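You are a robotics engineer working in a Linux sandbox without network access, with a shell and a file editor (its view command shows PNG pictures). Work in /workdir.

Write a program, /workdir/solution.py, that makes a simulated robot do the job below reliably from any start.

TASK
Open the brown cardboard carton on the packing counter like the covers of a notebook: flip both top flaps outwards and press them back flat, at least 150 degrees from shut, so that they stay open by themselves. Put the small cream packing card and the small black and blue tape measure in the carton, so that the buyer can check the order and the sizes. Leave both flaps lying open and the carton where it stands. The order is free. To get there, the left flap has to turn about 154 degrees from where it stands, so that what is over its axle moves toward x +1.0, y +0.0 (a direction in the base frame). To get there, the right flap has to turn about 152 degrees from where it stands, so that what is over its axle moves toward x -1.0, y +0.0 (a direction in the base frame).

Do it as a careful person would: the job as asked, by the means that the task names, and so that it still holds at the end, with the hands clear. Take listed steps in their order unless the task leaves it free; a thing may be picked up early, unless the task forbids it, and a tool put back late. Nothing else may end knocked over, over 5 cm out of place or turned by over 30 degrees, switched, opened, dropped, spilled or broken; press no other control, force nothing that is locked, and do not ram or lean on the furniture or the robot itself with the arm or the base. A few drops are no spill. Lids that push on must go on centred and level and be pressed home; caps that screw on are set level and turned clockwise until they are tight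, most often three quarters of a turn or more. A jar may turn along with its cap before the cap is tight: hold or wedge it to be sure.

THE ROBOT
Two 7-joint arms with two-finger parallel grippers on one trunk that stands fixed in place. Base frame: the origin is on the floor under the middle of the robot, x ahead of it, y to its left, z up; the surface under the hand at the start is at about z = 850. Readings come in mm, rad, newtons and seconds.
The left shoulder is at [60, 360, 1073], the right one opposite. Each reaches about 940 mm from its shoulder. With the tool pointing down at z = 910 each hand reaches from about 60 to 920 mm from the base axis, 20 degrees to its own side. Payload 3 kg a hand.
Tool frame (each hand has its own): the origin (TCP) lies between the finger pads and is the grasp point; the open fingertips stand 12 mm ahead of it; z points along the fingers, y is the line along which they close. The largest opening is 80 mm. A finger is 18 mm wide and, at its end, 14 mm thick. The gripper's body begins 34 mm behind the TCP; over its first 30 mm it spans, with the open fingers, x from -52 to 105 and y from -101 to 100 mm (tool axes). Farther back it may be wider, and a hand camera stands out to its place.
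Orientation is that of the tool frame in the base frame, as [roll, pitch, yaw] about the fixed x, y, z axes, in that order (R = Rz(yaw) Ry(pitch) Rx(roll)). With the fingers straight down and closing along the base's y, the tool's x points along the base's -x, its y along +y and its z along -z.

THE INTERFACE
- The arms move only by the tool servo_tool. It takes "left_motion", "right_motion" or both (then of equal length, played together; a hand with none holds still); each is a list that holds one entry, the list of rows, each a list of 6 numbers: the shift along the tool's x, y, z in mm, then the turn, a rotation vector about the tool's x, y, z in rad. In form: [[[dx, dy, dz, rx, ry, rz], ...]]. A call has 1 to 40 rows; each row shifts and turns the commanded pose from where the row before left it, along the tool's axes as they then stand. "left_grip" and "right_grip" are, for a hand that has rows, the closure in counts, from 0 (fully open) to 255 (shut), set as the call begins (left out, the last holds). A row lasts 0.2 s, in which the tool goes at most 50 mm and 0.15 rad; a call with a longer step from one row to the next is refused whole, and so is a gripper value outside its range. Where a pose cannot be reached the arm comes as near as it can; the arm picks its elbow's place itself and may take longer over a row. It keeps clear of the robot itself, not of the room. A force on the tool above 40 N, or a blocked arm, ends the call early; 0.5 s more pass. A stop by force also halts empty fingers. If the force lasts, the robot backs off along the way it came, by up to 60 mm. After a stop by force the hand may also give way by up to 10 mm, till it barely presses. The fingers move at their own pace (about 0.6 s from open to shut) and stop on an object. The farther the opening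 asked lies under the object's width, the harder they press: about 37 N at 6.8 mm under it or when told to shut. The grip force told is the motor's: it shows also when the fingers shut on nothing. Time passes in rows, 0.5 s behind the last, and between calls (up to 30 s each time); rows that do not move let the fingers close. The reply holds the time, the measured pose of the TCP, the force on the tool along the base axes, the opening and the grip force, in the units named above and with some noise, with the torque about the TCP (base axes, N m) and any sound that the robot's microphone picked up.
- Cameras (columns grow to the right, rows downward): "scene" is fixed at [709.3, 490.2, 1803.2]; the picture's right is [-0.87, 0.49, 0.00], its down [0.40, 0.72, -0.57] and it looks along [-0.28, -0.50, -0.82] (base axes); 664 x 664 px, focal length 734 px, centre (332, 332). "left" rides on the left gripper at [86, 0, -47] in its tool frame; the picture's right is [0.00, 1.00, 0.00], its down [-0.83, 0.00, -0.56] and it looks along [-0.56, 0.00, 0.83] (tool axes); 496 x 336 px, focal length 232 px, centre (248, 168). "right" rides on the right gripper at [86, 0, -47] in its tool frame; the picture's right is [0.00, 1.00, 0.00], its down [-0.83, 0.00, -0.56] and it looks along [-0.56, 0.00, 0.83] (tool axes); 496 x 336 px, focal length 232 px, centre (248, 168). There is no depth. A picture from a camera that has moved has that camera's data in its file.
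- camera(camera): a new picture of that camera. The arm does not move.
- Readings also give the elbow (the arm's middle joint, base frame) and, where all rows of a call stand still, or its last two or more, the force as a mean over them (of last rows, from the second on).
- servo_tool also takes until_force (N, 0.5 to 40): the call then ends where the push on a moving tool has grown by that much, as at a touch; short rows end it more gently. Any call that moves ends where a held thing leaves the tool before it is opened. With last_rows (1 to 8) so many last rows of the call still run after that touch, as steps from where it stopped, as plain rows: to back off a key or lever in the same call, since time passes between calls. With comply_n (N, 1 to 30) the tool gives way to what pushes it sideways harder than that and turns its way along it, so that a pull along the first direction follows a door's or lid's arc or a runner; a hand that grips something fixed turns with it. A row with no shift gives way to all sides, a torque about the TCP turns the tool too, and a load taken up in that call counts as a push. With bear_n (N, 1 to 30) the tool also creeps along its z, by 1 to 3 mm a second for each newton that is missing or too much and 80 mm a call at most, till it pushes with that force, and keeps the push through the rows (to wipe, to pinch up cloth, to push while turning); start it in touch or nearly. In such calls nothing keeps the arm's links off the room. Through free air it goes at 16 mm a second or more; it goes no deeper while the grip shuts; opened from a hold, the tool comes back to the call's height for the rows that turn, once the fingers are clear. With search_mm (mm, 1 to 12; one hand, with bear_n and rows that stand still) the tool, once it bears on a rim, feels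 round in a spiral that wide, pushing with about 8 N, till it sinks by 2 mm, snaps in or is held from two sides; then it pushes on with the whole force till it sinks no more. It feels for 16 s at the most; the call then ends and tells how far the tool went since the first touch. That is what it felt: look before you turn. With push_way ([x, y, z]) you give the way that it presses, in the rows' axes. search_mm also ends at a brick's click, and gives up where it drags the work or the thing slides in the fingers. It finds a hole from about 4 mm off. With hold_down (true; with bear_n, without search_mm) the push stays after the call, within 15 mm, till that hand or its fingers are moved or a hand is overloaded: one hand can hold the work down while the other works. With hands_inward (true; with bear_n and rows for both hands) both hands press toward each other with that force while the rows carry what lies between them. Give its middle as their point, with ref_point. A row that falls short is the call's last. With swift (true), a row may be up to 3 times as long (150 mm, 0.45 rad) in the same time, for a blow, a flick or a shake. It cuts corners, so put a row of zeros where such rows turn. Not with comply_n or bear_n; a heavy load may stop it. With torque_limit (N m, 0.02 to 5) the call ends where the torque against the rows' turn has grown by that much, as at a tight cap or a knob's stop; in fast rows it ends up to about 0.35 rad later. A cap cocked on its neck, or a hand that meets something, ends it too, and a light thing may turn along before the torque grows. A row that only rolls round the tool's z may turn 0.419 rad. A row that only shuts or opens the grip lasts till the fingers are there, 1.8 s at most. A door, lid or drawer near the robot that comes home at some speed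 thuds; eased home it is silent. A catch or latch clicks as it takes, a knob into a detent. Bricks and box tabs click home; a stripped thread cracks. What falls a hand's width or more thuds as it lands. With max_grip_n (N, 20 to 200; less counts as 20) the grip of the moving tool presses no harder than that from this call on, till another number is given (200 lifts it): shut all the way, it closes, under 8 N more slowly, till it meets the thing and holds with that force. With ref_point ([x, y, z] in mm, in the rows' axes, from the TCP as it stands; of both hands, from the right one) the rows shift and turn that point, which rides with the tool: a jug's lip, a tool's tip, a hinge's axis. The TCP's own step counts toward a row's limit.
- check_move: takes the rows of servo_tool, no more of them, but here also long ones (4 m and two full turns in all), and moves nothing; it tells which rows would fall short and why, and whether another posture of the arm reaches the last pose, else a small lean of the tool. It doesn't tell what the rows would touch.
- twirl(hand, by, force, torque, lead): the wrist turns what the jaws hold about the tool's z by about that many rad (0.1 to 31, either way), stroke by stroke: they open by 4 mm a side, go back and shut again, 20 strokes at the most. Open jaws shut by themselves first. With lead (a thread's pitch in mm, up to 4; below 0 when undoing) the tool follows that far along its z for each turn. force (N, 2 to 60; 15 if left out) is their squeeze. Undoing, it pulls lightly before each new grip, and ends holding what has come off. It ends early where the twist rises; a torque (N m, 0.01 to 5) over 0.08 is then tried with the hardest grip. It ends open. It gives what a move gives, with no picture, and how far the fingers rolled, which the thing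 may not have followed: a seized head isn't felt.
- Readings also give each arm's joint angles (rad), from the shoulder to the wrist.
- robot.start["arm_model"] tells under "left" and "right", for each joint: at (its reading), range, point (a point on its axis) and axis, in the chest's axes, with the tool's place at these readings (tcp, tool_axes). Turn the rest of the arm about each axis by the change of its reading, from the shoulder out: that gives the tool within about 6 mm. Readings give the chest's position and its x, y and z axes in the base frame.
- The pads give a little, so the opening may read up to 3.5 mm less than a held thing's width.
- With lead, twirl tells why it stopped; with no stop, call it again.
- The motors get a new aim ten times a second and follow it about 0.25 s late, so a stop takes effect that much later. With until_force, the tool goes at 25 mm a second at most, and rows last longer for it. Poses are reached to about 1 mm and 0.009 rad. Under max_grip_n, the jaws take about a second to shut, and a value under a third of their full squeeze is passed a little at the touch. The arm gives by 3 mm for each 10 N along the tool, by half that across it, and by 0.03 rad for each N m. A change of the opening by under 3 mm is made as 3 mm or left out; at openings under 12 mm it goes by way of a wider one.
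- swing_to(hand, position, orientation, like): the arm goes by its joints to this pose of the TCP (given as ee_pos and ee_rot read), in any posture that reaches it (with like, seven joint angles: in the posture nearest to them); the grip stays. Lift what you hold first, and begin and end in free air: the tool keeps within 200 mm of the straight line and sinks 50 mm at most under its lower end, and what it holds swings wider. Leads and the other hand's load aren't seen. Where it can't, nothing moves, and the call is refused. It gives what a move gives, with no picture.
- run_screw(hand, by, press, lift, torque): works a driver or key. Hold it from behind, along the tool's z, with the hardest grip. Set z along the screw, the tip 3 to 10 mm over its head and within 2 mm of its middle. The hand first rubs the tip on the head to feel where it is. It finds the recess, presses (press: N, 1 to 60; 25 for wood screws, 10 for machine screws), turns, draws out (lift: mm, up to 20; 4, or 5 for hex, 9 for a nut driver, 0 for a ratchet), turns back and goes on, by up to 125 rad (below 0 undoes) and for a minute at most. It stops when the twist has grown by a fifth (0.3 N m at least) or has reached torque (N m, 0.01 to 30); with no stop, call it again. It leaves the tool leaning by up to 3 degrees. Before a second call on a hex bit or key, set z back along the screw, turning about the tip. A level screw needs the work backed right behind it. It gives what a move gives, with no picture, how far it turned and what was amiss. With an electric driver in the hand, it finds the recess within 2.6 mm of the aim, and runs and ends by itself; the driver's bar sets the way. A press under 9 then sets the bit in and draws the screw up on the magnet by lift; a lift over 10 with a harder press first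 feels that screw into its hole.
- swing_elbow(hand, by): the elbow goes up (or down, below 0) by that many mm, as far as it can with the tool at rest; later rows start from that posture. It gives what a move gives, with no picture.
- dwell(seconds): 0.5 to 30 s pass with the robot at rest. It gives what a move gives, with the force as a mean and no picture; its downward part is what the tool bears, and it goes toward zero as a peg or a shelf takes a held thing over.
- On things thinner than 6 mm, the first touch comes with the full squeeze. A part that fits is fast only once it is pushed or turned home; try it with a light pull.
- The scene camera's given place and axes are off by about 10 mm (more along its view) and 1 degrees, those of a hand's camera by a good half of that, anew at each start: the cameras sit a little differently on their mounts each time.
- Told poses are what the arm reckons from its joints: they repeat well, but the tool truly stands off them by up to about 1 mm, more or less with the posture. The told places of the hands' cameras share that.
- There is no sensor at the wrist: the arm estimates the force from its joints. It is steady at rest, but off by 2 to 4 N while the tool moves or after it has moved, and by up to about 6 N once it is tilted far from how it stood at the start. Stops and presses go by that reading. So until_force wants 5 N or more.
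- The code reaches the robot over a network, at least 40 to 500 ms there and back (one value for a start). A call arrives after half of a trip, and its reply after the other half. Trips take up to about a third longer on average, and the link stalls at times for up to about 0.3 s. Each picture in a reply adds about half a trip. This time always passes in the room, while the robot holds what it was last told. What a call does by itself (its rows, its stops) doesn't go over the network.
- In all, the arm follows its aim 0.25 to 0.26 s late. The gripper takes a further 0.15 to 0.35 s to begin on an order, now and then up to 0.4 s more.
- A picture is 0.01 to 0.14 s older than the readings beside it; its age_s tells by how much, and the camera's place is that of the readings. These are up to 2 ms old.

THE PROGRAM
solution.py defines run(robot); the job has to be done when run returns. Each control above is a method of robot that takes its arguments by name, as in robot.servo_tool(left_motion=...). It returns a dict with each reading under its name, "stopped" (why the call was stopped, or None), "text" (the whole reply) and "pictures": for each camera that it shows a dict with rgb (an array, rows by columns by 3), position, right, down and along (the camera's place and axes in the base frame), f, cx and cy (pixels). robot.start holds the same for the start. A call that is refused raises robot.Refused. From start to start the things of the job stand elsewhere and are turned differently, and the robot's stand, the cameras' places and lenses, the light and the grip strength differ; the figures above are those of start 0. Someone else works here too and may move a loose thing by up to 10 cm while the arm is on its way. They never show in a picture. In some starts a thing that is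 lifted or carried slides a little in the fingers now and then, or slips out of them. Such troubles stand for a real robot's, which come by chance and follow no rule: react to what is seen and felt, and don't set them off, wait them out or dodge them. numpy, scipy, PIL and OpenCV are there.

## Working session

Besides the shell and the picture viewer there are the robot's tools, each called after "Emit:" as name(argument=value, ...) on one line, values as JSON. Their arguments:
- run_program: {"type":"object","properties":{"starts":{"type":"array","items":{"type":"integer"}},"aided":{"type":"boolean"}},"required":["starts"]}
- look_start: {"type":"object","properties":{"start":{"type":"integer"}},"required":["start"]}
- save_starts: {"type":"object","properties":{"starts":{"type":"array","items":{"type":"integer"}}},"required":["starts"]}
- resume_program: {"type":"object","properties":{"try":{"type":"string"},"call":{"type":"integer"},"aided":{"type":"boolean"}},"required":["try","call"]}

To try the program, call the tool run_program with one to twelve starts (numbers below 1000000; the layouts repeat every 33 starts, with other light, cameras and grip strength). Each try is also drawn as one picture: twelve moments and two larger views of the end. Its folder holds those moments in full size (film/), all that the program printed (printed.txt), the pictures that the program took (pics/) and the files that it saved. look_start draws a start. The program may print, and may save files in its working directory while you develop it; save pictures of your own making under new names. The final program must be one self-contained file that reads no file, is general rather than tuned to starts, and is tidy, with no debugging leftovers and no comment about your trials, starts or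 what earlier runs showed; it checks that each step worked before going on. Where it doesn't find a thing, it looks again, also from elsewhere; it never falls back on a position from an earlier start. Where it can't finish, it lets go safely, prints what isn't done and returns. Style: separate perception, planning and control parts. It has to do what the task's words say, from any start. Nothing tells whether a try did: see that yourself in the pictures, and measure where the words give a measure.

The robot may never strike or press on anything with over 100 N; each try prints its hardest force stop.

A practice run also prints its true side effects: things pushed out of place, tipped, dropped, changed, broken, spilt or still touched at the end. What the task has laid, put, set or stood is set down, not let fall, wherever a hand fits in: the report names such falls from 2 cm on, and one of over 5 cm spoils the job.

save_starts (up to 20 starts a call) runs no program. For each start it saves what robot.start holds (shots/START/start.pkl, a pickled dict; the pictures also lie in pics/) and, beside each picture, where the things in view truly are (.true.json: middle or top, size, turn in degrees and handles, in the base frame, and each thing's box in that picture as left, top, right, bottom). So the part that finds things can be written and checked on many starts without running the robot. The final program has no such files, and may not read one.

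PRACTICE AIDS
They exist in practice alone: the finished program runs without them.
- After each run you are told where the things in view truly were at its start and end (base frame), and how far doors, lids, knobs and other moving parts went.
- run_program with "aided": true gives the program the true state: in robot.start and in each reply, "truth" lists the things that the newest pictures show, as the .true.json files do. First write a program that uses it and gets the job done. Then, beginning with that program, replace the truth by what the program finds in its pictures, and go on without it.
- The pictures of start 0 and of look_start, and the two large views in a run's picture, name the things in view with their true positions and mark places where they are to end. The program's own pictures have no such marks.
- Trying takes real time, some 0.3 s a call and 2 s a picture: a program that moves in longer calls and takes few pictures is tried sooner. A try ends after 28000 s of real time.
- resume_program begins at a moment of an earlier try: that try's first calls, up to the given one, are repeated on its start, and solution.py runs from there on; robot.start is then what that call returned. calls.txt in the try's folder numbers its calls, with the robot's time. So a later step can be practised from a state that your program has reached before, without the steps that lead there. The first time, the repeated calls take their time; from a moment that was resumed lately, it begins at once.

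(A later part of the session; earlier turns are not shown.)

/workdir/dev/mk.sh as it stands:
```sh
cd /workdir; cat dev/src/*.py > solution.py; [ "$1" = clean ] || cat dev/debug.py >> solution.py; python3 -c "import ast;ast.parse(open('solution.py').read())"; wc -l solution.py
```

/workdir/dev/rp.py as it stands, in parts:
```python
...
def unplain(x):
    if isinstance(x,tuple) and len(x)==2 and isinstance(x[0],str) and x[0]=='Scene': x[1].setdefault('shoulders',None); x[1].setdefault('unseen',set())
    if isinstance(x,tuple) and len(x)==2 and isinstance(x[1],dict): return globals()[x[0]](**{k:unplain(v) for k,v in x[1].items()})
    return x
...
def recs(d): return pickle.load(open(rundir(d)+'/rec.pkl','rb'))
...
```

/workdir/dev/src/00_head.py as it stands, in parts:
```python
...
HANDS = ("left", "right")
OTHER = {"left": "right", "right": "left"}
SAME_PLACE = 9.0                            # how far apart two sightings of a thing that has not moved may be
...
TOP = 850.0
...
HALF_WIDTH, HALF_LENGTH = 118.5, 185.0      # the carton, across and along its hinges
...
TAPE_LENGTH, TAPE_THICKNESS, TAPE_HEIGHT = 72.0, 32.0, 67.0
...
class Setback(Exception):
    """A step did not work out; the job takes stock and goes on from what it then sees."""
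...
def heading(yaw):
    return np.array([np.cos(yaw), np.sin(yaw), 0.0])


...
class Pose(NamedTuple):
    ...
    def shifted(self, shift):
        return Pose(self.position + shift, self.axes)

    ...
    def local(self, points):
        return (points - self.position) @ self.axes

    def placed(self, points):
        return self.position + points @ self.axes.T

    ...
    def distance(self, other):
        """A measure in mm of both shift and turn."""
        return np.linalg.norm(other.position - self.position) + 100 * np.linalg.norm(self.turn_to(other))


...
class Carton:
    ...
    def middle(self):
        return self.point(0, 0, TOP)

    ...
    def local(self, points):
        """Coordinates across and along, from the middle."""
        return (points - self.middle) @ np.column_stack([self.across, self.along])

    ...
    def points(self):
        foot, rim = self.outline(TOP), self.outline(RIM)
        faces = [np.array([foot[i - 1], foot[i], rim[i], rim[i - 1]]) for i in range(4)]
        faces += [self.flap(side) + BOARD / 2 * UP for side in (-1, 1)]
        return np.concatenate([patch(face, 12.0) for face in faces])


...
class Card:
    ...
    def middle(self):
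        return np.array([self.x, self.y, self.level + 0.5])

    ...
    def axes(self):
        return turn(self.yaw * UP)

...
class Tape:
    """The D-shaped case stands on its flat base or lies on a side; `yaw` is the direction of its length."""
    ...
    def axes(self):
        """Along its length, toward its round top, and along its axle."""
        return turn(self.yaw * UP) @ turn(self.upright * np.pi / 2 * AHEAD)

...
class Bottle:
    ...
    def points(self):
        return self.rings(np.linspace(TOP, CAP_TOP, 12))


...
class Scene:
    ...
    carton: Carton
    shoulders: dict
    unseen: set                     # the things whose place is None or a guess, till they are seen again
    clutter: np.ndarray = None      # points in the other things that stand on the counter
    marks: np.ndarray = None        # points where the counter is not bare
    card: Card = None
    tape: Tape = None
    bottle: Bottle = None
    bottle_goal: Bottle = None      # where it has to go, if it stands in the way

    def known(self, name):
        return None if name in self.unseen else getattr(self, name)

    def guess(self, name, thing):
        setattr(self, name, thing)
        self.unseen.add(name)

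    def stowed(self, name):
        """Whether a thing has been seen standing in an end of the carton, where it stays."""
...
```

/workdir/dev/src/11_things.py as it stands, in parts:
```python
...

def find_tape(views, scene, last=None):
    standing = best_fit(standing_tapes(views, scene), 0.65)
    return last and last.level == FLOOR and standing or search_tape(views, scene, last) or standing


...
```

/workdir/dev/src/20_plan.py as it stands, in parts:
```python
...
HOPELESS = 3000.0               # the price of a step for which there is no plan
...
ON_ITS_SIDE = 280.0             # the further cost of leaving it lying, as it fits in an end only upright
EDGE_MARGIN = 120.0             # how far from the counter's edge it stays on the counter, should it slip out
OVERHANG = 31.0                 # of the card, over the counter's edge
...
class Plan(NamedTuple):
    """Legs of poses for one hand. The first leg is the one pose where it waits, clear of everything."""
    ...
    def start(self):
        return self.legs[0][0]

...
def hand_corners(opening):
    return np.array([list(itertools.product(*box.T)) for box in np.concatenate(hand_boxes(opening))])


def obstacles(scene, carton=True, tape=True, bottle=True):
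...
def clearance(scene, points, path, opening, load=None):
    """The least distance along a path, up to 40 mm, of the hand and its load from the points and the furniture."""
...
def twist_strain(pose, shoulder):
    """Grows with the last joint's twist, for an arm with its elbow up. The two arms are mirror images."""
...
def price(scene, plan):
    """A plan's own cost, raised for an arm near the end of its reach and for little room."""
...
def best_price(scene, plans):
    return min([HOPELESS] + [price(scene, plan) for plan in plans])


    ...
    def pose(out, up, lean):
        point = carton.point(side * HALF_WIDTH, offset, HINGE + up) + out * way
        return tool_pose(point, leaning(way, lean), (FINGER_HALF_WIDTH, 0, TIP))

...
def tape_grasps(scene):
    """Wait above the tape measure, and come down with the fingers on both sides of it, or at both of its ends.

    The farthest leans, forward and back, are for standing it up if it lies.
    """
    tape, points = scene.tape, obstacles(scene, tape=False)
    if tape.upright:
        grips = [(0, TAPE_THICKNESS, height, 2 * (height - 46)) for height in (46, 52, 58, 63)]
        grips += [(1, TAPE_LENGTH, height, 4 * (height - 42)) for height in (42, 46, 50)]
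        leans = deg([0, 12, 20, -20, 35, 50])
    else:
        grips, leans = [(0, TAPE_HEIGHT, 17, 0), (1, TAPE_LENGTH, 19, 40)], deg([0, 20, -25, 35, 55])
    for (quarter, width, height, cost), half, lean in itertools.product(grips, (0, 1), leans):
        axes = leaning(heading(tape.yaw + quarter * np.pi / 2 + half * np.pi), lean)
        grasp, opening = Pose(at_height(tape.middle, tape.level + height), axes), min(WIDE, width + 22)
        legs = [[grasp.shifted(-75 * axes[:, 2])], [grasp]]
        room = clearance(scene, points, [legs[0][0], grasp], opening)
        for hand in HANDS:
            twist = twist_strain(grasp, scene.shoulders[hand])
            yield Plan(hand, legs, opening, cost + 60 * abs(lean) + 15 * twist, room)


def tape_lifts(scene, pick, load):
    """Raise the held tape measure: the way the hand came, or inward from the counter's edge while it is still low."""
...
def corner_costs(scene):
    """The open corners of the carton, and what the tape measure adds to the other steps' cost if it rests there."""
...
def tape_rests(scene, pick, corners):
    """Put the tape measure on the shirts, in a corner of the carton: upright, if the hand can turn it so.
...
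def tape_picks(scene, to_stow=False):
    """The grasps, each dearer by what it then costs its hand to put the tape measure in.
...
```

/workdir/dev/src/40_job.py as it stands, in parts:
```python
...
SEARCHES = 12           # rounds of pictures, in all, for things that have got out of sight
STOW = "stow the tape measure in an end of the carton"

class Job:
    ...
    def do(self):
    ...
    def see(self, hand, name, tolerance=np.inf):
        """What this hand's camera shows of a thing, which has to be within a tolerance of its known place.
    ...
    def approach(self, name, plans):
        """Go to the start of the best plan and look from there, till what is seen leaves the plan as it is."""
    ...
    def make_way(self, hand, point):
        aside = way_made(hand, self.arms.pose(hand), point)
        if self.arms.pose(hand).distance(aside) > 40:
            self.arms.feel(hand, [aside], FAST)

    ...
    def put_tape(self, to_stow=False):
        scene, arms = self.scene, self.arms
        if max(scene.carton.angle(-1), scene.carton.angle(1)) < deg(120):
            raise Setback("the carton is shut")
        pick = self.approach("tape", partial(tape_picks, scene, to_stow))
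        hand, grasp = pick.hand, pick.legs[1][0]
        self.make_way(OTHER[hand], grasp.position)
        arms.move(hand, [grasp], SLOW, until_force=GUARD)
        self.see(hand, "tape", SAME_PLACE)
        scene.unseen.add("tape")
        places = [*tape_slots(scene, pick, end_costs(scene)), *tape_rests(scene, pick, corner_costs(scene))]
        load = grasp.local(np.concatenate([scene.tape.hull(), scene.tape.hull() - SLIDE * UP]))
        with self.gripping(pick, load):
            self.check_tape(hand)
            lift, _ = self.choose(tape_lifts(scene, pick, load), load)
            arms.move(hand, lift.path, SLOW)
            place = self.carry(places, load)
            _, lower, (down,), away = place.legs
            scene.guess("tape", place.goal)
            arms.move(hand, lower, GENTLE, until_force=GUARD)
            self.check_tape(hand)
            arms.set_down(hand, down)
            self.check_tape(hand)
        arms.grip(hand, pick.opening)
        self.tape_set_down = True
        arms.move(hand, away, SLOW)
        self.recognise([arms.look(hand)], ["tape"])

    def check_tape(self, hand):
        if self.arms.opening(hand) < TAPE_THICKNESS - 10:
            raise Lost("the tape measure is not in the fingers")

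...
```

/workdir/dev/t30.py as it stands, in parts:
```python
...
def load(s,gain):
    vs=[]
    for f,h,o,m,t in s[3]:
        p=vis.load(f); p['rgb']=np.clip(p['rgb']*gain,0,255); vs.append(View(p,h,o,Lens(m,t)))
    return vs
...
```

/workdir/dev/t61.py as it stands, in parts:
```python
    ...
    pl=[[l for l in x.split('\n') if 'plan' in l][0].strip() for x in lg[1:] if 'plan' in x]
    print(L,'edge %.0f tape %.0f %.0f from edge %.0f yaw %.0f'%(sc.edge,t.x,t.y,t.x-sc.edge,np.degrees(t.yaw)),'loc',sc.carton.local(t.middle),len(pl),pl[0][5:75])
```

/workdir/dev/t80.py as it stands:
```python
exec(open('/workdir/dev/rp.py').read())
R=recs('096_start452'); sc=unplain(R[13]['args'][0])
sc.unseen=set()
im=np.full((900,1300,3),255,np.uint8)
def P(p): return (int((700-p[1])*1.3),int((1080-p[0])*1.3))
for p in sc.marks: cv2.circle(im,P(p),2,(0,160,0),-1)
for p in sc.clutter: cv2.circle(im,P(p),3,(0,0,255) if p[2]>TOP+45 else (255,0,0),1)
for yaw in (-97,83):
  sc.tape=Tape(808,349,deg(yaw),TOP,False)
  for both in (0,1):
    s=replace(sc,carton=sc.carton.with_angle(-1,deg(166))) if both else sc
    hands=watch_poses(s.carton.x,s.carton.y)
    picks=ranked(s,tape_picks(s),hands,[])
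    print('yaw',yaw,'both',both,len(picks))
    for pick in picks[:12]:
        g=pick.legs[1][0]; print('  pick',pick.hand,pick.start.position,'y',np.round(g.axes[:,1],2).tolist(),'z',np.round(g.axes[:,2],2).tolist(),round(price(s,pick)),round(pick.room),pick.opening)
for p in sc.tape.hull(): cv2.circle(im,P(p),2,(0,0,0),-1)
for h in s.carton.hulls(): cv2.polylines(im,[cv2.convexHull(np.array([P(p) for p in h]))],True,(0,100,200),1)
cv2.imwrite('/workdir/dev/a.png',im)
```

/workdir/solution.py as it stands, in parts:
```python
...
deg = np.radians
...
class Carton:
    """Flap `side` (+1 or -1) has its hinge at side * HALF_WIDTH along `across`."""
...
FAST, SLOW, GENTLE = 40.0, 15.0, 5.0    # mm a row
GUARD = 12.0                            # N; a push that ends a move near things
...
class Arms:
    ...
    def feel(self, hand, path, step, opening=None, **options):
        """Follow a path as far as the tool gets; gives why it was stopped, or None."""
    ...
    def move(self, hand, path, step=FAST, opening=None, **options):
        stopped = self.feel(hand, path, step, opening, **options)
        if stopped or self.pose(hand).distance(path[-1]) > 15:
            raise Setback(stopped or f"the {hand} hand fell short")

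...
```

View /workdir/dev/a.png

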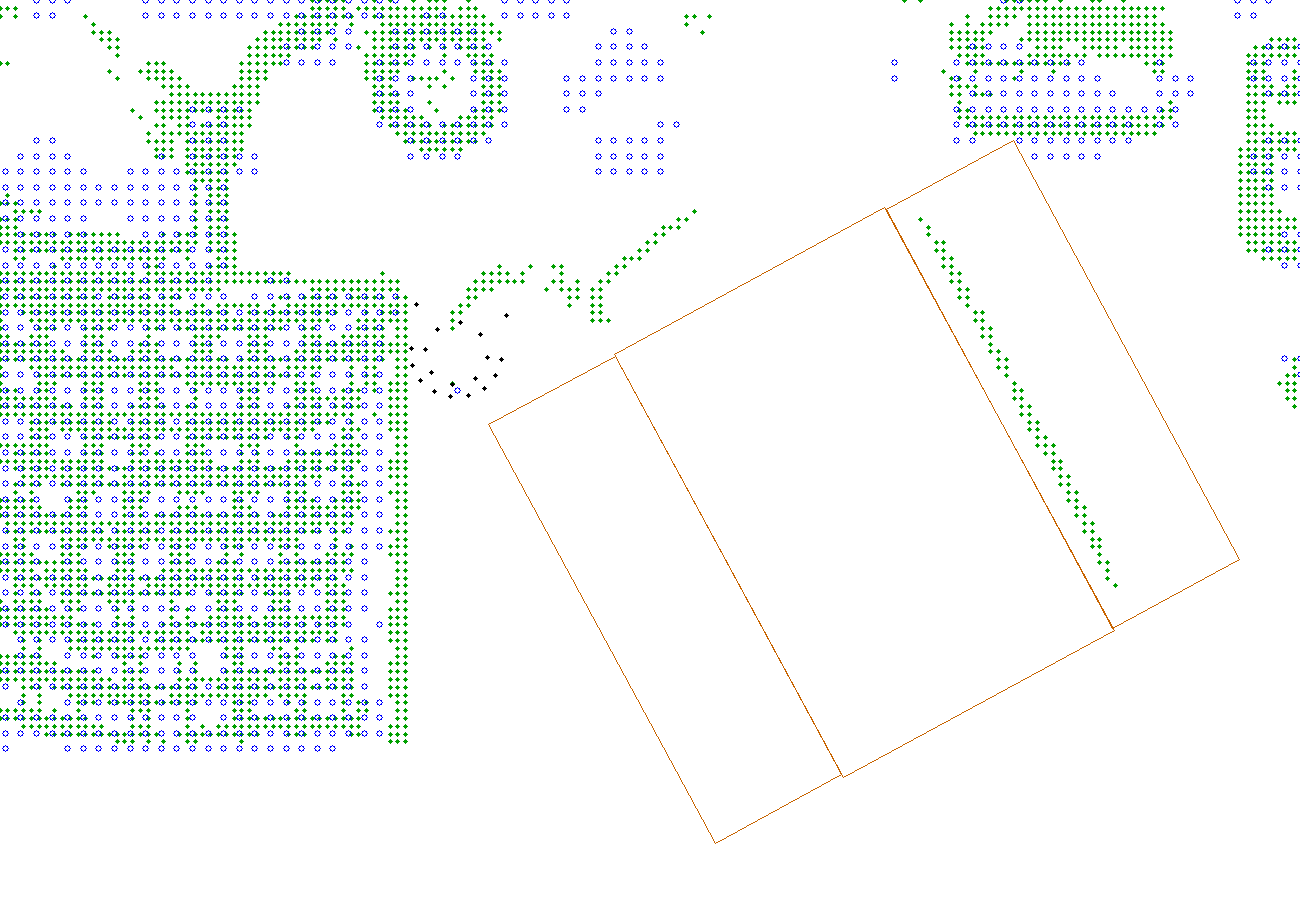

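```bash
cd /workdir; nproc; ls runs/*/rec.pkl | wc -l; ls -d runs/09[0-2]_* runs/08[5-9]_* | tr '\n' ' '; cat dev/topple.py | head -30; grep -l arm_model dev/*.py dev/old/*.py 2>/dev/null | head; python3 - <<'E'
import pickle
s=pickle.load(open('/workdir/shots/0/start.pkl','rb')); print(list(s))
E
```

```text
2
216
runs/085_start330 runs/086_start330 runs/086_start343 runs/087_start331 runs/087_start336 runs/087_start339 runs/087_start343 runs/087_start349 runs/087_start357 runs/088_start334 runs/088_start340 runs/088_start346 runs/088_start352 runs/088_start364 runs/088_start382 runs/089_start333 runs/089_start354 runs/089_start360 runs/089_start363 runs/089_start365 runs/089_start368 runs/089_start369 runs/089_start370 runs/089_start371 runs/089_start376 runs/090_start397 runs/090_start400 runs/090_start405 runs/090_start406 runs/090_start407 runs/090_start408 runs/090_start410 runs/090_start411 runs/090_start412 runs/090_start413 runs/090_start414 runs/090_start415 runs/091_start416 runs/091_start417 runs/091_start418 runs/091_start419 runs/091_start421 runs/091_start422 runs/091_start423 runs/091_start424 runs/091_start425 runs/091_start427 runs/091_start428 runs/092_start400 runs/092_start425 

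# ---- dev only: lay the tape measure on its side before it is first taken
_pt=Job.put_tape
def _topple(self,*a,**k):
    if not getattr(self,'toppled',False):
        self.toppled=True; sc=self.scene; t=sc.tape; P=[]
        for half,hand,l0,yw,dx,dy in itertools.product((0,1),HANDS,deg([-15,0,15]),deg([0,50,-50]),(0,40,-40),(0,50)):
            way=heading(t.yaw+np.pi/2+half*np.pi); g=Pose(at_height(t.middle,TOP+42),leaning(way,l0))
            w2=turn(yw*UP)@way; q=Pose(at_height(t.middle+dx*AHEAD+dy*LEFT,TOP+44),leaning(w2,l0+deg(45)))
            legs=[[g.shifted(-75*g.axes[:,2])],[g],[g.shifted(15*UP),q.shifted(15*UP),q],[q.shifted(-70*q.axes[:,2])]]
            land=q.position-25*w2; free=np.linalg.norm((obstacles(sc,tape=False)-land)[:,:2],axis=1).min()
            cost=15*twist_strain(g,sc.shoulders[hand])+15*twist_strain(q,sc.shoulders[hand])+5*max(0,70-free)+5*max(0,sc.edge+70-land[0])+abs(dx)*.2+dy*.2+10*abs(yw)
            if cost<200: P.append(Plan(hand,legs,WIDE,cost,clearance(sc,obstacles(sc,tape=False),[p for l in legs for p in l],WIDE)))
        p,r=self.choose(P); A=self.arms; A.move(p.hand,r,opening=WIDE); A.move(p.hand,p.legs[1],SLOW); A.grip(p.hand,SHUT); A.move(p.hand,p.legs[2],SLOW); A.grip(p.hand,WIDE); A.move(p.hand,p.legs[3],SLOW)
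        sc.unseen.add('tape'); raise Setback('toppled for a test')
    return _pt(self,*a,**k)
Job.put_tape=_topple
dev/e1.py
dev/fk.py
dev/kin.py
dev/old/solution_059.py
dev/old/solution_063.py
dev/old/solution_067.py
dev/old/solution_089.py
dev/old/solution_093.py
['stopped', 'text', 'time', 'left_ee_pos', 'left_ee_rot', 'left_ft_force', 'left_moment', 'left_gripper_width', 'left_grasp_force', 'left_joint angles', 'left_elbow', 'right_ee_pos', 'right_ee_rot', 'right_ft_force', 'right_moment', 'right_gripper_width', 'right_grasp_force', 'right_joint angles', 'right_elbow', 'chest position', 'chest axes', 'pictures', 'arm_model']
```

```bash
cd /workdir; cat > dev/t81.py <<'E'
exec(open('/workdir/dev/rp.py').read())
part=int(sys.argv[1]); rng=np.random.default_rng(part)
lay={}
for f in sorted(glob.glob('../runs/0[89]*/rec.pkl')):
    d=f.split('/')[2]; lay[int(d.split('start')[1])%33]=d
t0=time.time()
for L in sorted(lay)[part::2]:
    R=recs(lay[L])
    # scene at the first close look at the tape
    c=[r for r in R if r['fn']=='find_tape' and len(r['views'])==1]
    if not c: continue
    sc=unplain(c[0]['args'][0]); 
    if sc.clutter is None or not sc.tape or sc.tape.level!=TOP: continue
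    sc.unseen=set(); t=sc.tape; out=[]
    pts=obstacles(sc,tape=False); low=pts[pts[:,2]<TOP+45]
    n=0
    while n<5:
        r=rng.uniform(15,65); a=rng.uniform(0,7)
        tp=Tape(t.x+r*np.cos(a),t.y+r*np.sin(a),rng.uniform(-np.pi,np.pi),TOP,False)
        if np.linalg.norm((low-tp.middle)[:,:2],axis=1).min()<40 or tp.x<sc.edge+10: continue
        n+=1; s=replace(sc,tape=tp)
        P=[p for p in tape_picks(s) if p.room>0]
        out.append('%d/%.0f'%(len(P),best_price(s,P)))
    print(L,lay[L],np.degrees([sc.carton.plus_angle,sc.carton.minus_angle]).round(),'tape',t.middle[:2].round(),'edge %.0f'%(t.x-sc.edge),out,'%.0fs'%(time.time()-t0),flush=True)
E
(OMP_NUM_THREADS=1 timeout 500 python3 dev/t81.py 0 > /tmp/m0.txt 2>&1 &) ; OMP_NUM_THREADS=1 timeout 500 python3 dev/t81.py 1 > /tmp/m1.txt 2>&1; sleep 20; cat /tmp/m0.txt /tmp/m1.txt
```

```text
0 086_start330 [167. 168.] tape [414. 432.] edge 119 ['12/543', '12/460', '13/420', '13/479', '20/453'] 7s
2 084_start299 [166. 169.] tape [470. 272.] edge 174 ['7/576', '7/578', '4/819', '6/472', '16/411'] 12s
6 087_start336 [  3. 166.] tape [631. 378.] edge 237 ['15/509', '12/543', '12/657', '9/615', '11/517'] 15s
9 087_start339 [165. 169.] tape [528. 477.] edge 231 ['8/487', '7/542', '4/535', '20/442', '8/492'] 20s
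13 087_start343 [165. 166.] tape [366. 378.] edge 71 ['16/528', '0/3000', '14/455', '10/457', '12/460'] 25s
19 088_start382 [169. 165.] tape [518. 442.] edge 73 ['13/491', '17/539', '16/469', '16/475', '16/540'] 31s
21 082_start318 [164. 167.] tape [442. 402.] edge 144 ['23/435', '19/423', '16/518', '20/488', '15/470'] 39s
23 096_start452 [167.   1.] tape [808. 304.] edge 313 ['14/753', '8/810', '5/1238', '1/1372', '0/3000'] 42s
27 087_start357 [167. 165.] tape [556. 218.] edge 210 ['2/473', '18/500', '8/413', '15/424', '10/517'] 48s
32 082_start329 [164. 167.] tape [456. 296.] edge 210 ['2/505', '2/684', '9/540', '10/421', '5/694'] 52s
1 088_start364 [167.   2.] tape [333. 262.] edge 36 ['6/747', '2/568', '8/709', '2/719', '10/515'] 3s
4 092_start400 [165.   1.] tape [345. 212.] edge 49 ['22/555', '0/3000', '2/558', '6/613', '14/537'] 7s
8 082_start305 [167. 169.] tape [638. 384.] edge 393 ['6/611', '4/607', '8/462', '0/3000', '4/467'] 12s
10 088_start340 [169. 164.] tape [469. 300.] edge 75 ['15/451', '22/445', '23/442', '23/481', '16/547'] 20s
16 088_start346 [166. 168.] tape [407. 473.] edge 60 ['4/484', '19/444', '20/509', '15/503', '14/638'] 26s
20 084_start317 [165. 168.] tape [529. 386.] edge 233 ['0/3000', '2/1098', '1/662', '0/3000', '3/526'] 29s
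22 088_start352 [165.   1.] tape [385. 334.] edge 38 ['22/562', '21/604', '18/552', '23/571', '22/577'] 36s
26 082_start323 [166. 167.] tape [424. 370.] edge 178 ['2/685', '2/1992', '13/455', '22/463', '2/494'] 40s
29 092_start425 [  0. 166.] tape [650. 269.] edge 405 ['9/678', '2/673', '2/801', '0/3000', '3/663'] 43s
```

```bash
cd /workdir; cat > dev/t82.py <<'E'
exec(open('/workdir/dev/rp.py').read())
part=int(sys.argv[1]); rng=np.random.default_rng(part)
lay={}
for f in sorted(glob.glob('../runs/0[6-9]*/rec.pkl')):
    d=f.split('/')[2]
    try:
        R=recs(d); c=[r for r in R if r['fn']=='find_tape' and len(r['views'])==1]
        sc=unplain(c[0]['args'][0])
        if sc.clutter is not None and sc.shoulders and sc.tape.level==TOP: lay[int(d.split('start')[1])%33]=(d,sc)
    except Exception as e: pass
bad=[]; tot=Counter()
for L in sorted(lay)[part::2]:
    d,sc=lay[L]
    sc.unseen=set(); t=sc.tape
    pts=obstacles(sc,tape=False); low=pts[pts[:,2]<TOP+45]
    for upright in (False,True):
      n=0
      while n<6:
        r=rng.uniform(30,100) if upright else rng.uniform(15,65); a=rng.uniform(0,7)
        tp=Tape(t.x+r*np.cos(a),t.y+r*np.sin(a),rng.uniform(-np.pi,np.pi),TOP,upright)
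        if np.linalg.norm((low-tp.middle)[:,:2],axis=1).min()<42 or tp.x<sc.edge+15 or np.all(np.abs(sc.carton.local(tp.middle))<[HALF_WIDTH,HALF_LENGTH]): continue
        n+=1; s=replace(sc,tape=tp); tot[upright]+=1
        if best_price(s,tape_picks(s))>=1500:
            g=[p for p in tape_grasps(s) if p.room>0]
            print(L,d,'upright',upright,'gap to carton+flaps %.0f'%np.linalg.norm((s.carton.points()-tp.middle)[:,:2],axis=1).min(),'clutter %.0f'%np.linalg.norm((s.clutter-tp.middle)[:,:2],axis=1).min(),'grasps',len(g),round(best_price(s,g)),flush=True)
            bad.append((L,s))
print(len(lay),tot)
pickle.dump(bad,open('/tmp/bad%d.pkl'%part,'wb'))
E
(OMP_NUM_THREADS=1 timeout 500 python3 dev/t82.py 0 > /tmp/m0.txt 2>&1 &) ; OMP_NUM_THREADS=1 timeout 500 python3 dev/t82.py 1 > /tmp/m1.txt 2>&1; while pgrep -f t82.py >/dev/null; do sleep 2; done; cat /tmp/m0.txt /tmp/m1.txt
```

```text
4 092_start400 upright False gap to carton+flaps 62 clutter 204 grasps 8 53
8 082_start305 upright True gap to carton+flaps 205 clutter 42 grasps 0 3000
20 084_start317 upright False gap to carton+flaps 46 clutter 75 grasps 2 201
26 082_start323 upright False gap to carton+flaps 56 clutter 162 grasps 6 91
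9 087_start339 upright False gap to carton+flaps 77 clutter 74 grasps 6 56
27 087_start357 upright False gap to carton+flaps 49 clutter 202 grasps 8 72
27 087_start357 upright False gap to carton+flaps 51 clutter 195 grasps 6 90
27 087_start357 upright False gap to carton+flaps 61 clutter 193 grasps 8 67
29 092_start425 upright False gap to carton+flaps 97 clutter 46 grasps 2 273
29 092_start425 upright False gap to carton+flaps 83 clutter 58 grasps 0 3000
33 Counter({False: 96, True: 96})
```

```bash
cd /workdir; cat > dev/t83.py <<'E'
exec(open('/workdir/dev/rp.py').read())
bad=pickle.load(open('/tmp/bad0.pkl','rb'))+pickle.load(open('/tmp/bad1.pkl','rb'))
for L,s in bad:
    print(L,'upright',s.tape.upright,'best',round(best_price(s,tape_picks(s))))
    if len(sys.argv)>1:
      co=corner_costs(s)
      for g in sorted([p for p in tape_grasps(s) if price(s,p)<HOPELESS],key=lambda p:price(s,p))[:5]:
        gr=g.legs[1][0]; rs=list(tape_rests(s,g,co))
        print('    ',g.hand,'across','length' if abs(gr.axes[:,1]@heading(s.tape.yaw))>.7 else 'height','lean %.0f'%np.degrees(np.arccos(-gr.axes[2,2])),'price',round(price(s,g)),'lowest %.1f'%(gr.placed(hand_corners(g.opening))[...,2].min()-TOP),'rests',len(rs),round(best_price(s,rs)))
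E
python3 dev/t83.py v
```

```text
Traceback (most recent call last):
  File "/workdir/dev/t83.py", line 2, in <module>
    bad=pickle.load(open('/tmp/bad0.pkl','rb'))+pickle.load(open('/tmp/bad1.pkl','rb'))
                    ~~~~^^^^^^^^^^^^^^^^^^^^^^
FileNotFoundError: [Errno 2] No such file or directory: '/tmp/bad0.pkl'
```

```bash
cd /workdir; sleep 15; cat /tmp/m0.txt; ls /tmp/bad*; python3 dev/t83.py v
```

```text
4 092_start400 upright False gap to carton+flaps 62 clutter 204 grasps 8 53
8 082_start305 upright True gap to carton+flaps 205 clutter 42 grasps 0 3000
20 084_start317 upright False gap to carton+flaps 46 clutter 75 grasps 2 201
26 082_start323 upright False gap to carton+flaps 56 clutter 162 grasps 6 91
/tmp/bad1.pklTraceback (most recent call last):
  File "/workdir/dev/t83.py", line 2, in <module>
    bad=pickle.load(open('/tmp/bad0.pkl','rb'))+pickle.load(open('/tmp/bad1.pkl','rb'))
                    ~~~~^^^^^^^^^^^^^^^^^^^^^^
FileNotFoundError: [Errno 2] No such file or directory: '/tmp/bad0.pkl'
```

```bash
cd /workdir; ps aux | grep t82 | grep -v grep | awk '{print $2}' | xargs -r kill; sed -i 's/      n=0$/      n=0; k=0/; s/      while n<6:/      while n<6 and (k:=k+1)<200:/' dev/t82.py; OMP_NUM_THREADS=1 timeout 400 python3 dev/t82.py 0; python3 dev/t83.py v
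```

```text
4 092_start400 upright False gap to carton+flaps 62 clutter 204 grasps 8 53
8 082_start305 upright True gap to carton+flaps 205 clutter 42 grasps 0 3000
20 084_start317 upright False gap to carton+flaps 46 clutter 75 grasps 2 201
26 082_start323 upright False gap to carton+flaps 56 clutter 162 grasps 6 91Traceback (most recent call last):
  File "/workdir/dev/t83.py", line 2, in <module>
    bad=pickle.load(open('/tmp/bad0.pkl','rb'))+pickle.load(open('/tmp/bad1.pkl','rb'))
                    ~~~~^^^^^^^^^^^^^^^^^^^^^^
FileNotFoundError: [Errno 2] No such file or directory: '/tmp/bad0.pkl'
```

```bash
cd /workdir; grep -n "while" dev/t82.py; sed 's/^for L in sorted(lay)\[part::2\]:/import faulthandler; faulthandler.dump_traceback_later(45,exit=True)\nfor L in [28,30,32]:\n    print("L",L,flush=True)/' dev/t82.py > dev/t84.py; OMP_NUM_THREADS=1 timeout 100 python3 dev/t84.py 0
```

```text
18:      while n<6 and (k:=k+1)<200:
L 28
L 30Timeout (0:00:45)!
Thread 0x00007f8c5a8c4780 (most recent call first):
  File "<string>", line 1117 in clearance
  File "<string>", line 1387 in tape_rests
  File "<string>", line 1401 in <genexpr>
  File "<string>", line 1193 in best_price
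  File "<string>", line 1402 in tape_picks
  File "<string>", line 1193 in best_price
  File "/workdir/dev/t84.py", line 25 in <module>
```

```bash
cd /workdir; cat > dev/t85.py <<'E'
exec(open('/workdir/dev/rp.py').read())
lay={}
for f in sorted(glob.glob('../runs/0[6-9]*/rec.pkl')):
    d=f.split('/')[2]
    try:
        R=recs(d); c=[r for r in R if r['fn']=='find_tape' and len(r['views'])==1]
        sc=unplain(c[0]['args'][0])
        if sc.clutter is not None and sc.shoulders and sc.tape.level==TOP: lay[int(d.split('start')[1])%33]=(d,sc)
    except Exception as e: pass
print({L:(d,len(sc.clutter)) for L,(d,sc) in sorted(lay.items())})
pickle.dump(lay,open('/tmp/lay.pkl','wb'))
E
python3 dev/t85.py
```

```text
{0: ('086_start330', 2059), 1: ('088_start364', 2024), 2: ('084_start299', 1717), 3: ('077_start267', 2302), 4: ('092_start400', 2623), 5: ('077_start269', 2115), 6: ('087_start336', 2492), 7: ('077_start271', 2125), 8: ('082_start305', 1968), 9: ('087_start339', 2117), 10: ('088_start340', 2473), 11: ('077_start275', 2076), 12: ('077_start276', 2722), 13: ('087_start343', 2491), 14: ('078_start278', 2526), 15: ('076_start312', 2215), 16: ('088_start346', 2352), 17: ('075_start281', 2510), 18: ('078_start282', 2220), 19: ('088_start382', 2760), 20: ('084_start317', 2288), 21: ('082_start318', 2123), 22: ('088_start352', 2383), 23: ('096_start452', 3079), 24: ('078_start288', 2175), 25: ('075_start289', 2806), 26: ('082_start323', 2023), 27: ('087_start357', 2261), 28: ('075_start292', 2265), 29: ('092_start425', 2366), 30: ('078_start294', 2274), 31: ('075_start295', 1998), 32: ('082_start329', 2080)}
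```

```bash
cd /workdir; sed -i "s#bad=pickle.load(open('/tmp/bad0.pkl','rb'))+#bad=#" dev/t83.py; timeout 120 python3 dev/t83.py v
```

```text
9 upright False best 3000
     left across height lean 35 price 56 lowest 2.0 rests 0 3000
     left across height lean 20 price 75 lowest 2.6 rests 0 3000
     left across height lean 25 price 291 lowest 2.3 rests 0 3000
27 upright False best 3000
     left across height lean 25 price 72 lowest 2.3 rests 0 3000
     left across height lean 35 price 91 lowest 2.0 rests 0 3000
     left across height lean 55 price 215 lowest 2.7 rests 0 3000
     left across height lean 20 price 262 lowest 2.6 rests 0 3000
     right across height lean 20 price 1020 lowest 2.6 rests 0 3000
27 upright False best 3000
     left across height lean 35 price 90 lowest 2.0 rests 0 3000
     right across height lean 35 price 114 lowest 2.0 rests 0 3000
     left across height lean 25 price 193 lowest 2.3 rests 0 3000
     left across height lean 55 price 213 lowest 2.7 rests 0 3000
     right across height lean 25 price 340 lowest 2.3 rests 0 3000
27 upright False best 3000
     left across height lean 35 price 67 lowest 2.0 rests 0 3000
     left across height lean 25 price 68 lowest 2.3 rests 0 3000
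     left across height lean 55 price 215 lowest 2.7 rests 0 3000
     left across height lean 20 price 333 lowest 2.6 rests 0 3000
     right across height lean 20 price 707 lowest 2.6 rests 0 3000
29 upright False best 3000
     left across height lean 55 price 273 lowest 2.7 rests 0 3000
     right across height lean 55 price 2275 lowest 2.7 rests 0 3000
29 upright False best 3000
```

```bash
cd /workdir; python3 - <<'E'
import re
def sub(f,a,b):
    s=open(f).read(); assert s.count(a)==1,(f,a,s.count(a)); open(f,'w').write(s.replace(a,b))
H='dev/src/00_head.py'; P='dev/src/20_plan.py'; J='dev/src/40_job.py'
sub(H,"""    bottle_goal: Bottle = None      # where it has to go, if it stands in the way
""","""    bottle_goal: Bottle = None      # where it has to go, if it stands in the way
    snags: tuple = ()               # the grasps on whose way a finger came down on something
""")
sub(P,"""EDGE_MARGIN = 120.0 ""","""SNAGGED = 300.0                 # the cost of bringing the fingers down again where they were stopped
EDGE_MARGIN = 120.0 """)
sub(P,"[(0, TAPE_HEIGHT, 17, 0), (1, TAPE_LENGTH, 19, 40)]","[(0, TAPE_HEIGHT, 19, 0), (1, TAPE_LENGTH, 19, 40)]")
sub(P,"""        room = clearance(scene, points, [legs[0][0], grasp], opening)
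        for hand in HANDS:
            twist = twist_strain(grasp, scene.shoulders[hand])
            yield Plan(hand, legs, opening, cost + 60 * abs(lean) + 15 * twist, room)
""","""        room = clearance(scene, points, [legs[0][0], grasp], opening)
        snags = sum(np.linalg.norm(snag.position - grasp.position) < 25 and abs(snag.axes[:, 1] @ axes[:, 1]) > 0.9
                    for snag in scene.snags)
        for hand in HANDS:
            twist = twist_strain(grasp, scene.shoulders[hand])
            yield Plan(hand, legs, opening, cost + SNAGGED * snags + 60 * abs(lean) + 15 * twist, room)
""")
sub(J,"""        pick = self.approach("tape", partial(tape_picks, scene, to_stow))
        hand, grasp = pick.hand, pick.legs[1][0]
        self.make_way(OTHER[hand], grasp.position)
        arms.move(hand, [grasp], SLOW, until_force=GUARD)
        self.see(hand, "tape", SAME_PLACE)
""","""        pick = self.straddle_tape(self.approach("tape", partial(tape_picks, scene, to_stow)))
        hand, grasp = pick.hand, pick.legs[1][0]
        self.see(hand, "tape", SAME_PLACE)
""")
sub(J,"""    def check_tape(self, hand):
""","""    def straddle_tape(self, pick):
        \"\"\"Bring the fingers down beside the tape measure; gives the plan with the grasp that they got to.

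        If one meets something low, as a cloth beside the case, a shallower hold will do.
        \"\"\"
        arms, hand, (grasp,) = self.arms, pick.hand, pick.legs[1]
        self.make_way(OTHER[hand], grasp.position)
        touched = arms.feel(hand, [grasp], SLOW, until_force=GUARD)
        if arms.pose(hand).distance(grasp) > SHALLOW:
            self.scene.snags += (grasp,)
            raise Setback("the fingers did not get down beside the tape measure")
        if touched:
            arms.move(hand, [arms.pose(hand).shifted(-2 * grasp.axes[:, 2])], GENTLE)
            return pick._replace(legs=[pick.legs[0], [arms.pose(hand)]])
        return pick

    def check_tape(self, hand):
""")
sub(J,"""STOW = "stow""","""SHALLOW = 15.0          # how far short of its grasp the hand may stop, and still get a hold of the tape measure
STOW = "stow""")
E
cat > dev/resume.py <<'E'


# ---- dev only: a resumed try begins with one call's reply
_run2=run
def run(robot):
    st=dict(robot.start)
    if 'arm_model' not in st: st['arm_model']=_ARM
    st['pictures']={h:robot.camera(camera=h)['pictures'][h] for h in HANDS}
    class _R:
        start=st; Refused=robot.Refused
        def __getattr__(s,n): return getattr(robot,n)
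    _run2(_R())
E
python3 - <<'E'
import pickle,numpy as np,json
s=pickle.load(open('/workdir/shots/0/start.pkl','rb'))['arm_model']
open('/workdir/dev/resume.py','a').write('_ARM='+json.dumps(s,default=lambda a:np.asarray(a).tolist())+'\n')
E
sh dev/mk.sh; cat dev/resume.py >> solution.py; timeout 120 python3 dev/t83.py; timeout 100 python3 dev/t80.py | head -14
```

```text
2190 solution.py
9 upright False best 540
27 upright False best 539
27 upright False best 582
27 upright False best 535
29 upright False best 1133
29 upright False best 3000
yaw -97 both 0 12
  pick left [804.9 323.5 939.5] y [0.99, -0.12, -0.0] z [0.04, 0.34, -0.94] 815 11 80.0
  pick left [811.1 374.5 939.5] y [-0.99, 0.12, 0.0] z [-0.04, -0.34, -0.94] 865 12 80.0
  pick left [813.2 391.7 930.4] y [-0.99, 0.12, 0.0] z [-0.07, -0.57, -0.82] 916 12 80.0
  pick left [765.3 354.2 930.4] y [-0.12, -0.99, 0.0] z [0.57, -0.07, -0.82] 1038 3 80.0
  pick left [776.5 352.9 937. ] y [0.12, 0.99, 0.0] z [0.42, -0.05, -0.91] 1072 4 80.0
  pick left [782.5 352.1 939.5] y [-0.12, -0.99, -0.0] z [0.34, -0.04, -0.94] 1079 4 80.0
  pick left [808. 349. 944.] y [-0.99, 0.12, 0.0] z [-0.0, -0.0, -1.0] 1325 7 80.0
  pick left [808. 349. 944.] y [0.99, -0.12, 0.0] z [0.0, 0.0, -1.0] 1405 12 80.0
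  pick left [808. 349. 944.] y [0.12, 0.99, 0.0] z [-0.0, 0.0, -1.0] 1457 4 80.0
  pick left [808. 349. 944.] y [-0.12, -0.99, 0.0] z [0.0, -0.0, -1.0] 1528 4 80.0
  pick left [833.5 345.9 939.5] y [0.12, 0.99, 0.0] z [-0.34, 0.04, -0.94] 2108 3 80.0
  pick left [839.5 345.1 937. ] y [-0.12, -0.99, 0.0] z [-0.42, 0.05, -0.91] 2727 3 80.0
yaw -97 both 1 3
```

Emit:
resume_program(try="095_start452", call=47)

```text
start 452: the program crashed; ended at 85 s after 0 calls; force stops 0; side effects: tape measure was dropped, not set down; tape measure was let fall 11 cm into its place; picture: runs/097_start452/film.png
truly, at the start (base frame, mm): left flap middle [727.0, -14.0, 952.0], turned to 10.8 degrees (shut 0.0, open 170.0); right flap middle [669.0, 95.0, 954.0], turned to 12.9 degrees (shut 0.0, open 170.0); packing card middle [610.0, -420.0, 850.0], turned -90.0 degrees; unsealed red-marked Brivenn t-shirt carton middle [698.0, 40.0, 895.0], turned 118.0 degrees; tape measure middle [807.0, 304.0, 883.0], turned -58.0 degrees; bagged t-shirt middle [695.0, 41.0, 917.0]; rubber stamp middle [780.0, -330.0, 889.0], turned -90.0 degrees; bagged t-shirt middle [698.0, 41.0, 892.0]
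truly, at the end (base frame, mm): left flap middle [785.0, -120.0, 953.0], turned to 167.6 degrees (shut 0.0, open 170.0); right flap middle [672.0, 87.0, 941.0], turned to -0.0 degrees (shut 0.0, open 170.0); packing card middle [610.0, -420.0, 850.0], turned -90.0 degrees; unsealed red-marked Brivenn t-shirt carton middle [701.0, 34.0, 895.0], turned 119.0 degrees; tape measure middle [808.0, 349.0, 866.0], turned -97.0 degrees
truly, parts that move: left flap turns from 0 (shut) to 170 (open) degrees: 10.8 at the start, 10.8 to 167.6 on the way, 167.6 at the end; right flap turns from 0 (shut) to 170 (open) degrees: 12.9 at the start, -0 to 12.9 on the way, -0 at the end; top packing counter drawer slides from 0 (shut) to 488 (open) mm: 0 at the start, 0 to 0 on the way, 0 at the end; cash box key turns from 0 (shut) to 90 (open) degrees: 0 at the start, 0 to 0 on the way, 0 at the end
ution.py")["run"](Robot())
          ~~~~~~~~~~~~~~^^^^^^^^^^^^^^^
  File "<frozen runpy>", line 294, in run_path
  File "<frozen runpy>", line 98, in _run_module_code
  File "<frozen runpy>", line 88, in _run_code
  File "solution.py", line 2203, in <module>
    _ARM={"left": {"at": [-0.00855, -0.33179, -0.02566, 1.92999, -0.00873, 1.542, -0.03194], "range": [[-2.86234, 2.86234], [-1.72788, 1.72788], [-2.86234, 2.86234], [0.10472, 3.03687], [-2.86234, 2.86234], [-0.57596, 3.12414], [-3.64774, 2.07694]], "point": [[60.0, 360.0, 0.0], [60.0, 360.0, 0.0], [-42.9, 359.1, 298.8], [35.0, 361.9, 325.6], [420.9, 375.2, 397.5], [420.9, 375.2, 397.5], [509.0, 378.1, 290.7]], "axis": [[0.0, 0.0, -1.0], [-0.0086, 1.0, 0.0], [0.3257, 0.0028, -0.9455], [-0.0329, 0.9994, -0.0084], [-0.9991, -0.0326, 0.0275], [-0.0326, 0.9995, 0.0004], [-0.0013, -0.0004, 1.0]], "slides": [false, false, false, false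, false, false, false], "tcp": [509.1, 378.1, 190.7], "tool_axes": [[-1.0, -0.0007, -0.0013], [-0.0007, 1.0, 0.0004], [0.0013, 0.0004, -1.0]]}, "right": {"at": [0.2508, -0.16092, 0.09268, 1.80886, 0.01431, 1.49348, 0.33947], "range": [[-2.86234, 2.86234], [-1.72788, 1.72788], [-2.86234, 2.86234], [0.10472, 3.03687], [-2.86234, 2.86234], [-0.57596, 3.12414], [-3.64774, 2.07694]], "point": [[60.0, -360.0, 0.0], [60.0, -360.0, 0.0], [11.0, -372.6, 311.9], [87.6, -345.0, 325.1], [454.0, -213.6, 377.4], [454.0, -213.6, 377.4], [536.9, -184.2, 270.4]], "axis": [[0.0, 0.0, 1.0], [-0.2482, 0.9687, 0.0], [-0.1552, -0.0398, 0.9871], [-0.3357, 0.9418, -0.0148], [0.9395, 0.3337, -0.0778], [-0.3347, 0.9423, -0.0006], [-0.0004, -0.0008, -1.0]], "slides": [false, false, false, false, false, false, false], "tcp": [536.8, -184.3, 170.4], "tool_axes": [[-1.0, -0.0018, 0.0004], [-0.0018, 1.0, -0.0008], [-0.0004, -0.0008, -1.0]]}}
                                                                                                                                                                                                                                                                                                                                                                                                                                                                                                                                                                                                                                  ^^^^^
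NameError: name 'false' is not defined. Did you mean: 'False'?
```

```bash
cd /workdir; sed -i 's/false/False/g' dev/resume.py; sh dev/mk.sh; cat dev/resume.py >> solution.py
```

```text
2190 solution.py
```

Emit:
resume_program(try="095_start452", call=47)

```text
start 452: the program ran to its end; ended at 132 s after 41 calls; force stops 0; side effects: tape measure was dropped, not set down; tape measure was let fall 11 cm into its place; picture: runs/098_start452/film.png
truly, at the start (base frame, mm): left flap middle [727.0, -14.0, 952.0], turned to 10.8 degrees (shut 0.0, open 170.0); right flap middle [669.0, 95.0, 954.0], turned to 12.9 degrees (shut 0.0, open 170.0); packing card middle [610.0, -420.0, 850.0], turned -90.0 degrees; unsealed red-marked Brivenn t-shirt carton middle [698.0, 40.0, 895.0], turned 118.0 degrees; tape measure middle [807.0, 304.0, 883.0], turned -58.0 degrees; bagged t-shirt middle [695.0, 41.0, 917.0]; rubber stamp middle [780.0, -330.0, 889.0], turned -90.0 degrees; bagged t-shirt middle [698.0, 41.0, 892.0]
truly, at the end (base frame, mm): left flap middle [785.0, -120.0, 953.0], turned to 167.6 degrees (shut 0.0, open 170.0); right flap middle [672.0, 87.0, 941.0], turned to -0.0 degrees (shut 0.0, open 170.0); packing card middle [610.0, -420.0, 850.0], turned -90.0 degrees; unsealed red-marked Brivenn t-shirt carton middle [701.0, 34.0, 895.0], turned 119.0 degrees; tape measure middle [808.0, 349.0, 866.0], turned -97.0 degrees
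truly, parts that move: left flap turns from 0 (shut) to 170 (open) degrees: 10.8 at the start, 10.8 to 167.6 on the way, 167.6 at the end; right flap turns from 0 (shut) to 170 (open) degrees: 12.9 at the start, -0 to 12.9 on the way, -0 at the end
Stopped: the carton and the counter were not found
Not done: all of the job
```

```bash
cd /workdir; grep -n "def find_carton" -A32 dev/src/11_things.py
```

```text
199:def find_carton(views, scene=None, last=None):
200-    """The carton with its flaps' angles: near where it was last seen, or else wherever it stands."""
201-    carton = best_fit([fit_carton(views, last)], 0.55) if last else None
202-    if carton or len(views) < 2:
203-        return carton
204-    guesses = []
205-    for x, y, _, _, yaw in brown_patches(views):
206-        yaws = (last.yaw, last.yaw + folded(yaw - last.yaw)) if last else (yaw,)
207-        shifts = np.arange(-1.5, 1.6, 0.25) * FLAP_WIDTH if last else (0,)
208-        guesses += [Carton(*(np.array([x, y]) + shift * heading(yaw)[:2]), yaw, 0.2, 0.2)
209-                    for yaw, shift in itertools.product(yaws, shifts)]
210-    return best_fit([fit_carton(views, guess) for guess in guesses], 0.55)
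211-
212-
213-def places(views, scene):
214-    """Where a loose thing may lie, as views, corners and height: in or on the carton, and on the counter."""
215-    middle = scene.carton.middle[:2]
216-    around = [view.without(scene.carton.hulls()) for view in views]
217-    return [(views, middle - 300, middle + 300, SHIRTS), (around, (scene.edge, -900), (scene.wall, 900), TOP)]
218-
219-
220-def fit_card(views, images, guess, hull_of=Card.hull):
221-    spreads = {"x": 30, "y": 30, "yaw": 0.3}
222-    card, support = fit_outline(views, images, guess, spreads, lambda card: [hull_of(card)], (18, 9, 4, 4))
223-    return replace(card, yaw=folded(card.yaw)), support
224-
225-
226-def fit_lying_card(views, guess, carton):
227-    if guess.level == SHIRTS:
228-        return fit_card(views, [cream(view) for view in views], guess, lambda card: carton.draped(card.hull()))
229-    fits = [fit_card(views, [card_tone(view, guess) for view in views], guess)]
230-    if fits[0][1] < 0.6:
231-        fits.append(fit_card(views, [lettering(view, guess) for view in views], guess, partial(Card.hull, margin=6)))
```

```bash
cd /workdir; cat > dev/resume452.py <<'E'
_fc=find_carton
def find_carton(views,scene=None,last=None):
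    return _fc(views,scene,last or Carton(701,34,deg(-61),deg(167),deg(1)))
E
sh dev/mk.sh; cat dev/resume.py dev/resume452.py >> solution.py
```

```text
2190 solution.py
```

Emit:
resume_program(try="095_start452", call=47)

```text
start 452: the program ran to its end; ended at 401 s after 184 calls; force stops 0; side effects: none; picture: runs/099_start452/film.png
truly, at the start (base frame, mm): left flap middle [727.0, -14.0, 952.0], turned to 10.8 degrees (shut 0.0, open 170.0); right flap middle [669.0, 95.0, 954.0], turned to 12.9 degrees (shut 0.0, open 170.0); packing card middle [610.0, -420.0, 850.0], turned -90.0 degrees; unsealed red-marked Brivenn t-shirt carton middle [698.0, 40.0, 895.0], turned 118.0 degrees; tape measure middle [807.0, 304.0, 883.0], turned -58.0 degrees; bagged t-shirt middle [695.0, 41.0, 917.0]; rubber stamp middle [780.0, -330.0, 889.0], turned -90.0 degrees; bagged t-shirt middle [698.0, 41.0, 892.0]
truly, at the end (base frame, mm): left flap middle [780.0, -118.0, 952.0], turned to 168.8 degrees (shut 0.0, open 170.0); right flap middle [617.0, 193.0, 954.0], turned to 167.1 degrees (shut 0.0, open 170.0); packing card middle [556.0, -43.0, 888.0], turned -62.0 degrees; unsealed red-marked Brivenn t-shirt carton middle [699.0, 38.0, 895.0], turned 118.0 degrees; tape measure middle [843.0, 114.0, 887.0], turned -63.0 degrees
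truly, parts that move: left flap turns from 0 (shut) to 170 (open) degrees: 10.8 at the start, 10.8 to 168.8 on the way, 168.8 at the end; right flap turns from 0 (shut) to 170 (open) degrees: 12.9 at the start, -0 to 167.1 on the way, 167.1 at the end; iron heat dial turns from 0 (shut) to 270 (open) degrees: 0 at the start, 0 to 0 on the way, 0 at the end; top packing counter drawer slides from 0 (shut) to 488 (open) mm: 0 at the start, 0 to 0 on the way, 0 at the end; cash box key turns from 0 (shut) to 90 (open) degrees: 0 at the start, 0 to 0 on the way, 0 at the end; cash box lid turns from 0 (shut) to 105 (open) degrees: -0 at the start, -0 to -0 on the way, -0 at the end
put the tape measure in: the tape is not where it was
put the card in: the card is not where it was
Done.
```

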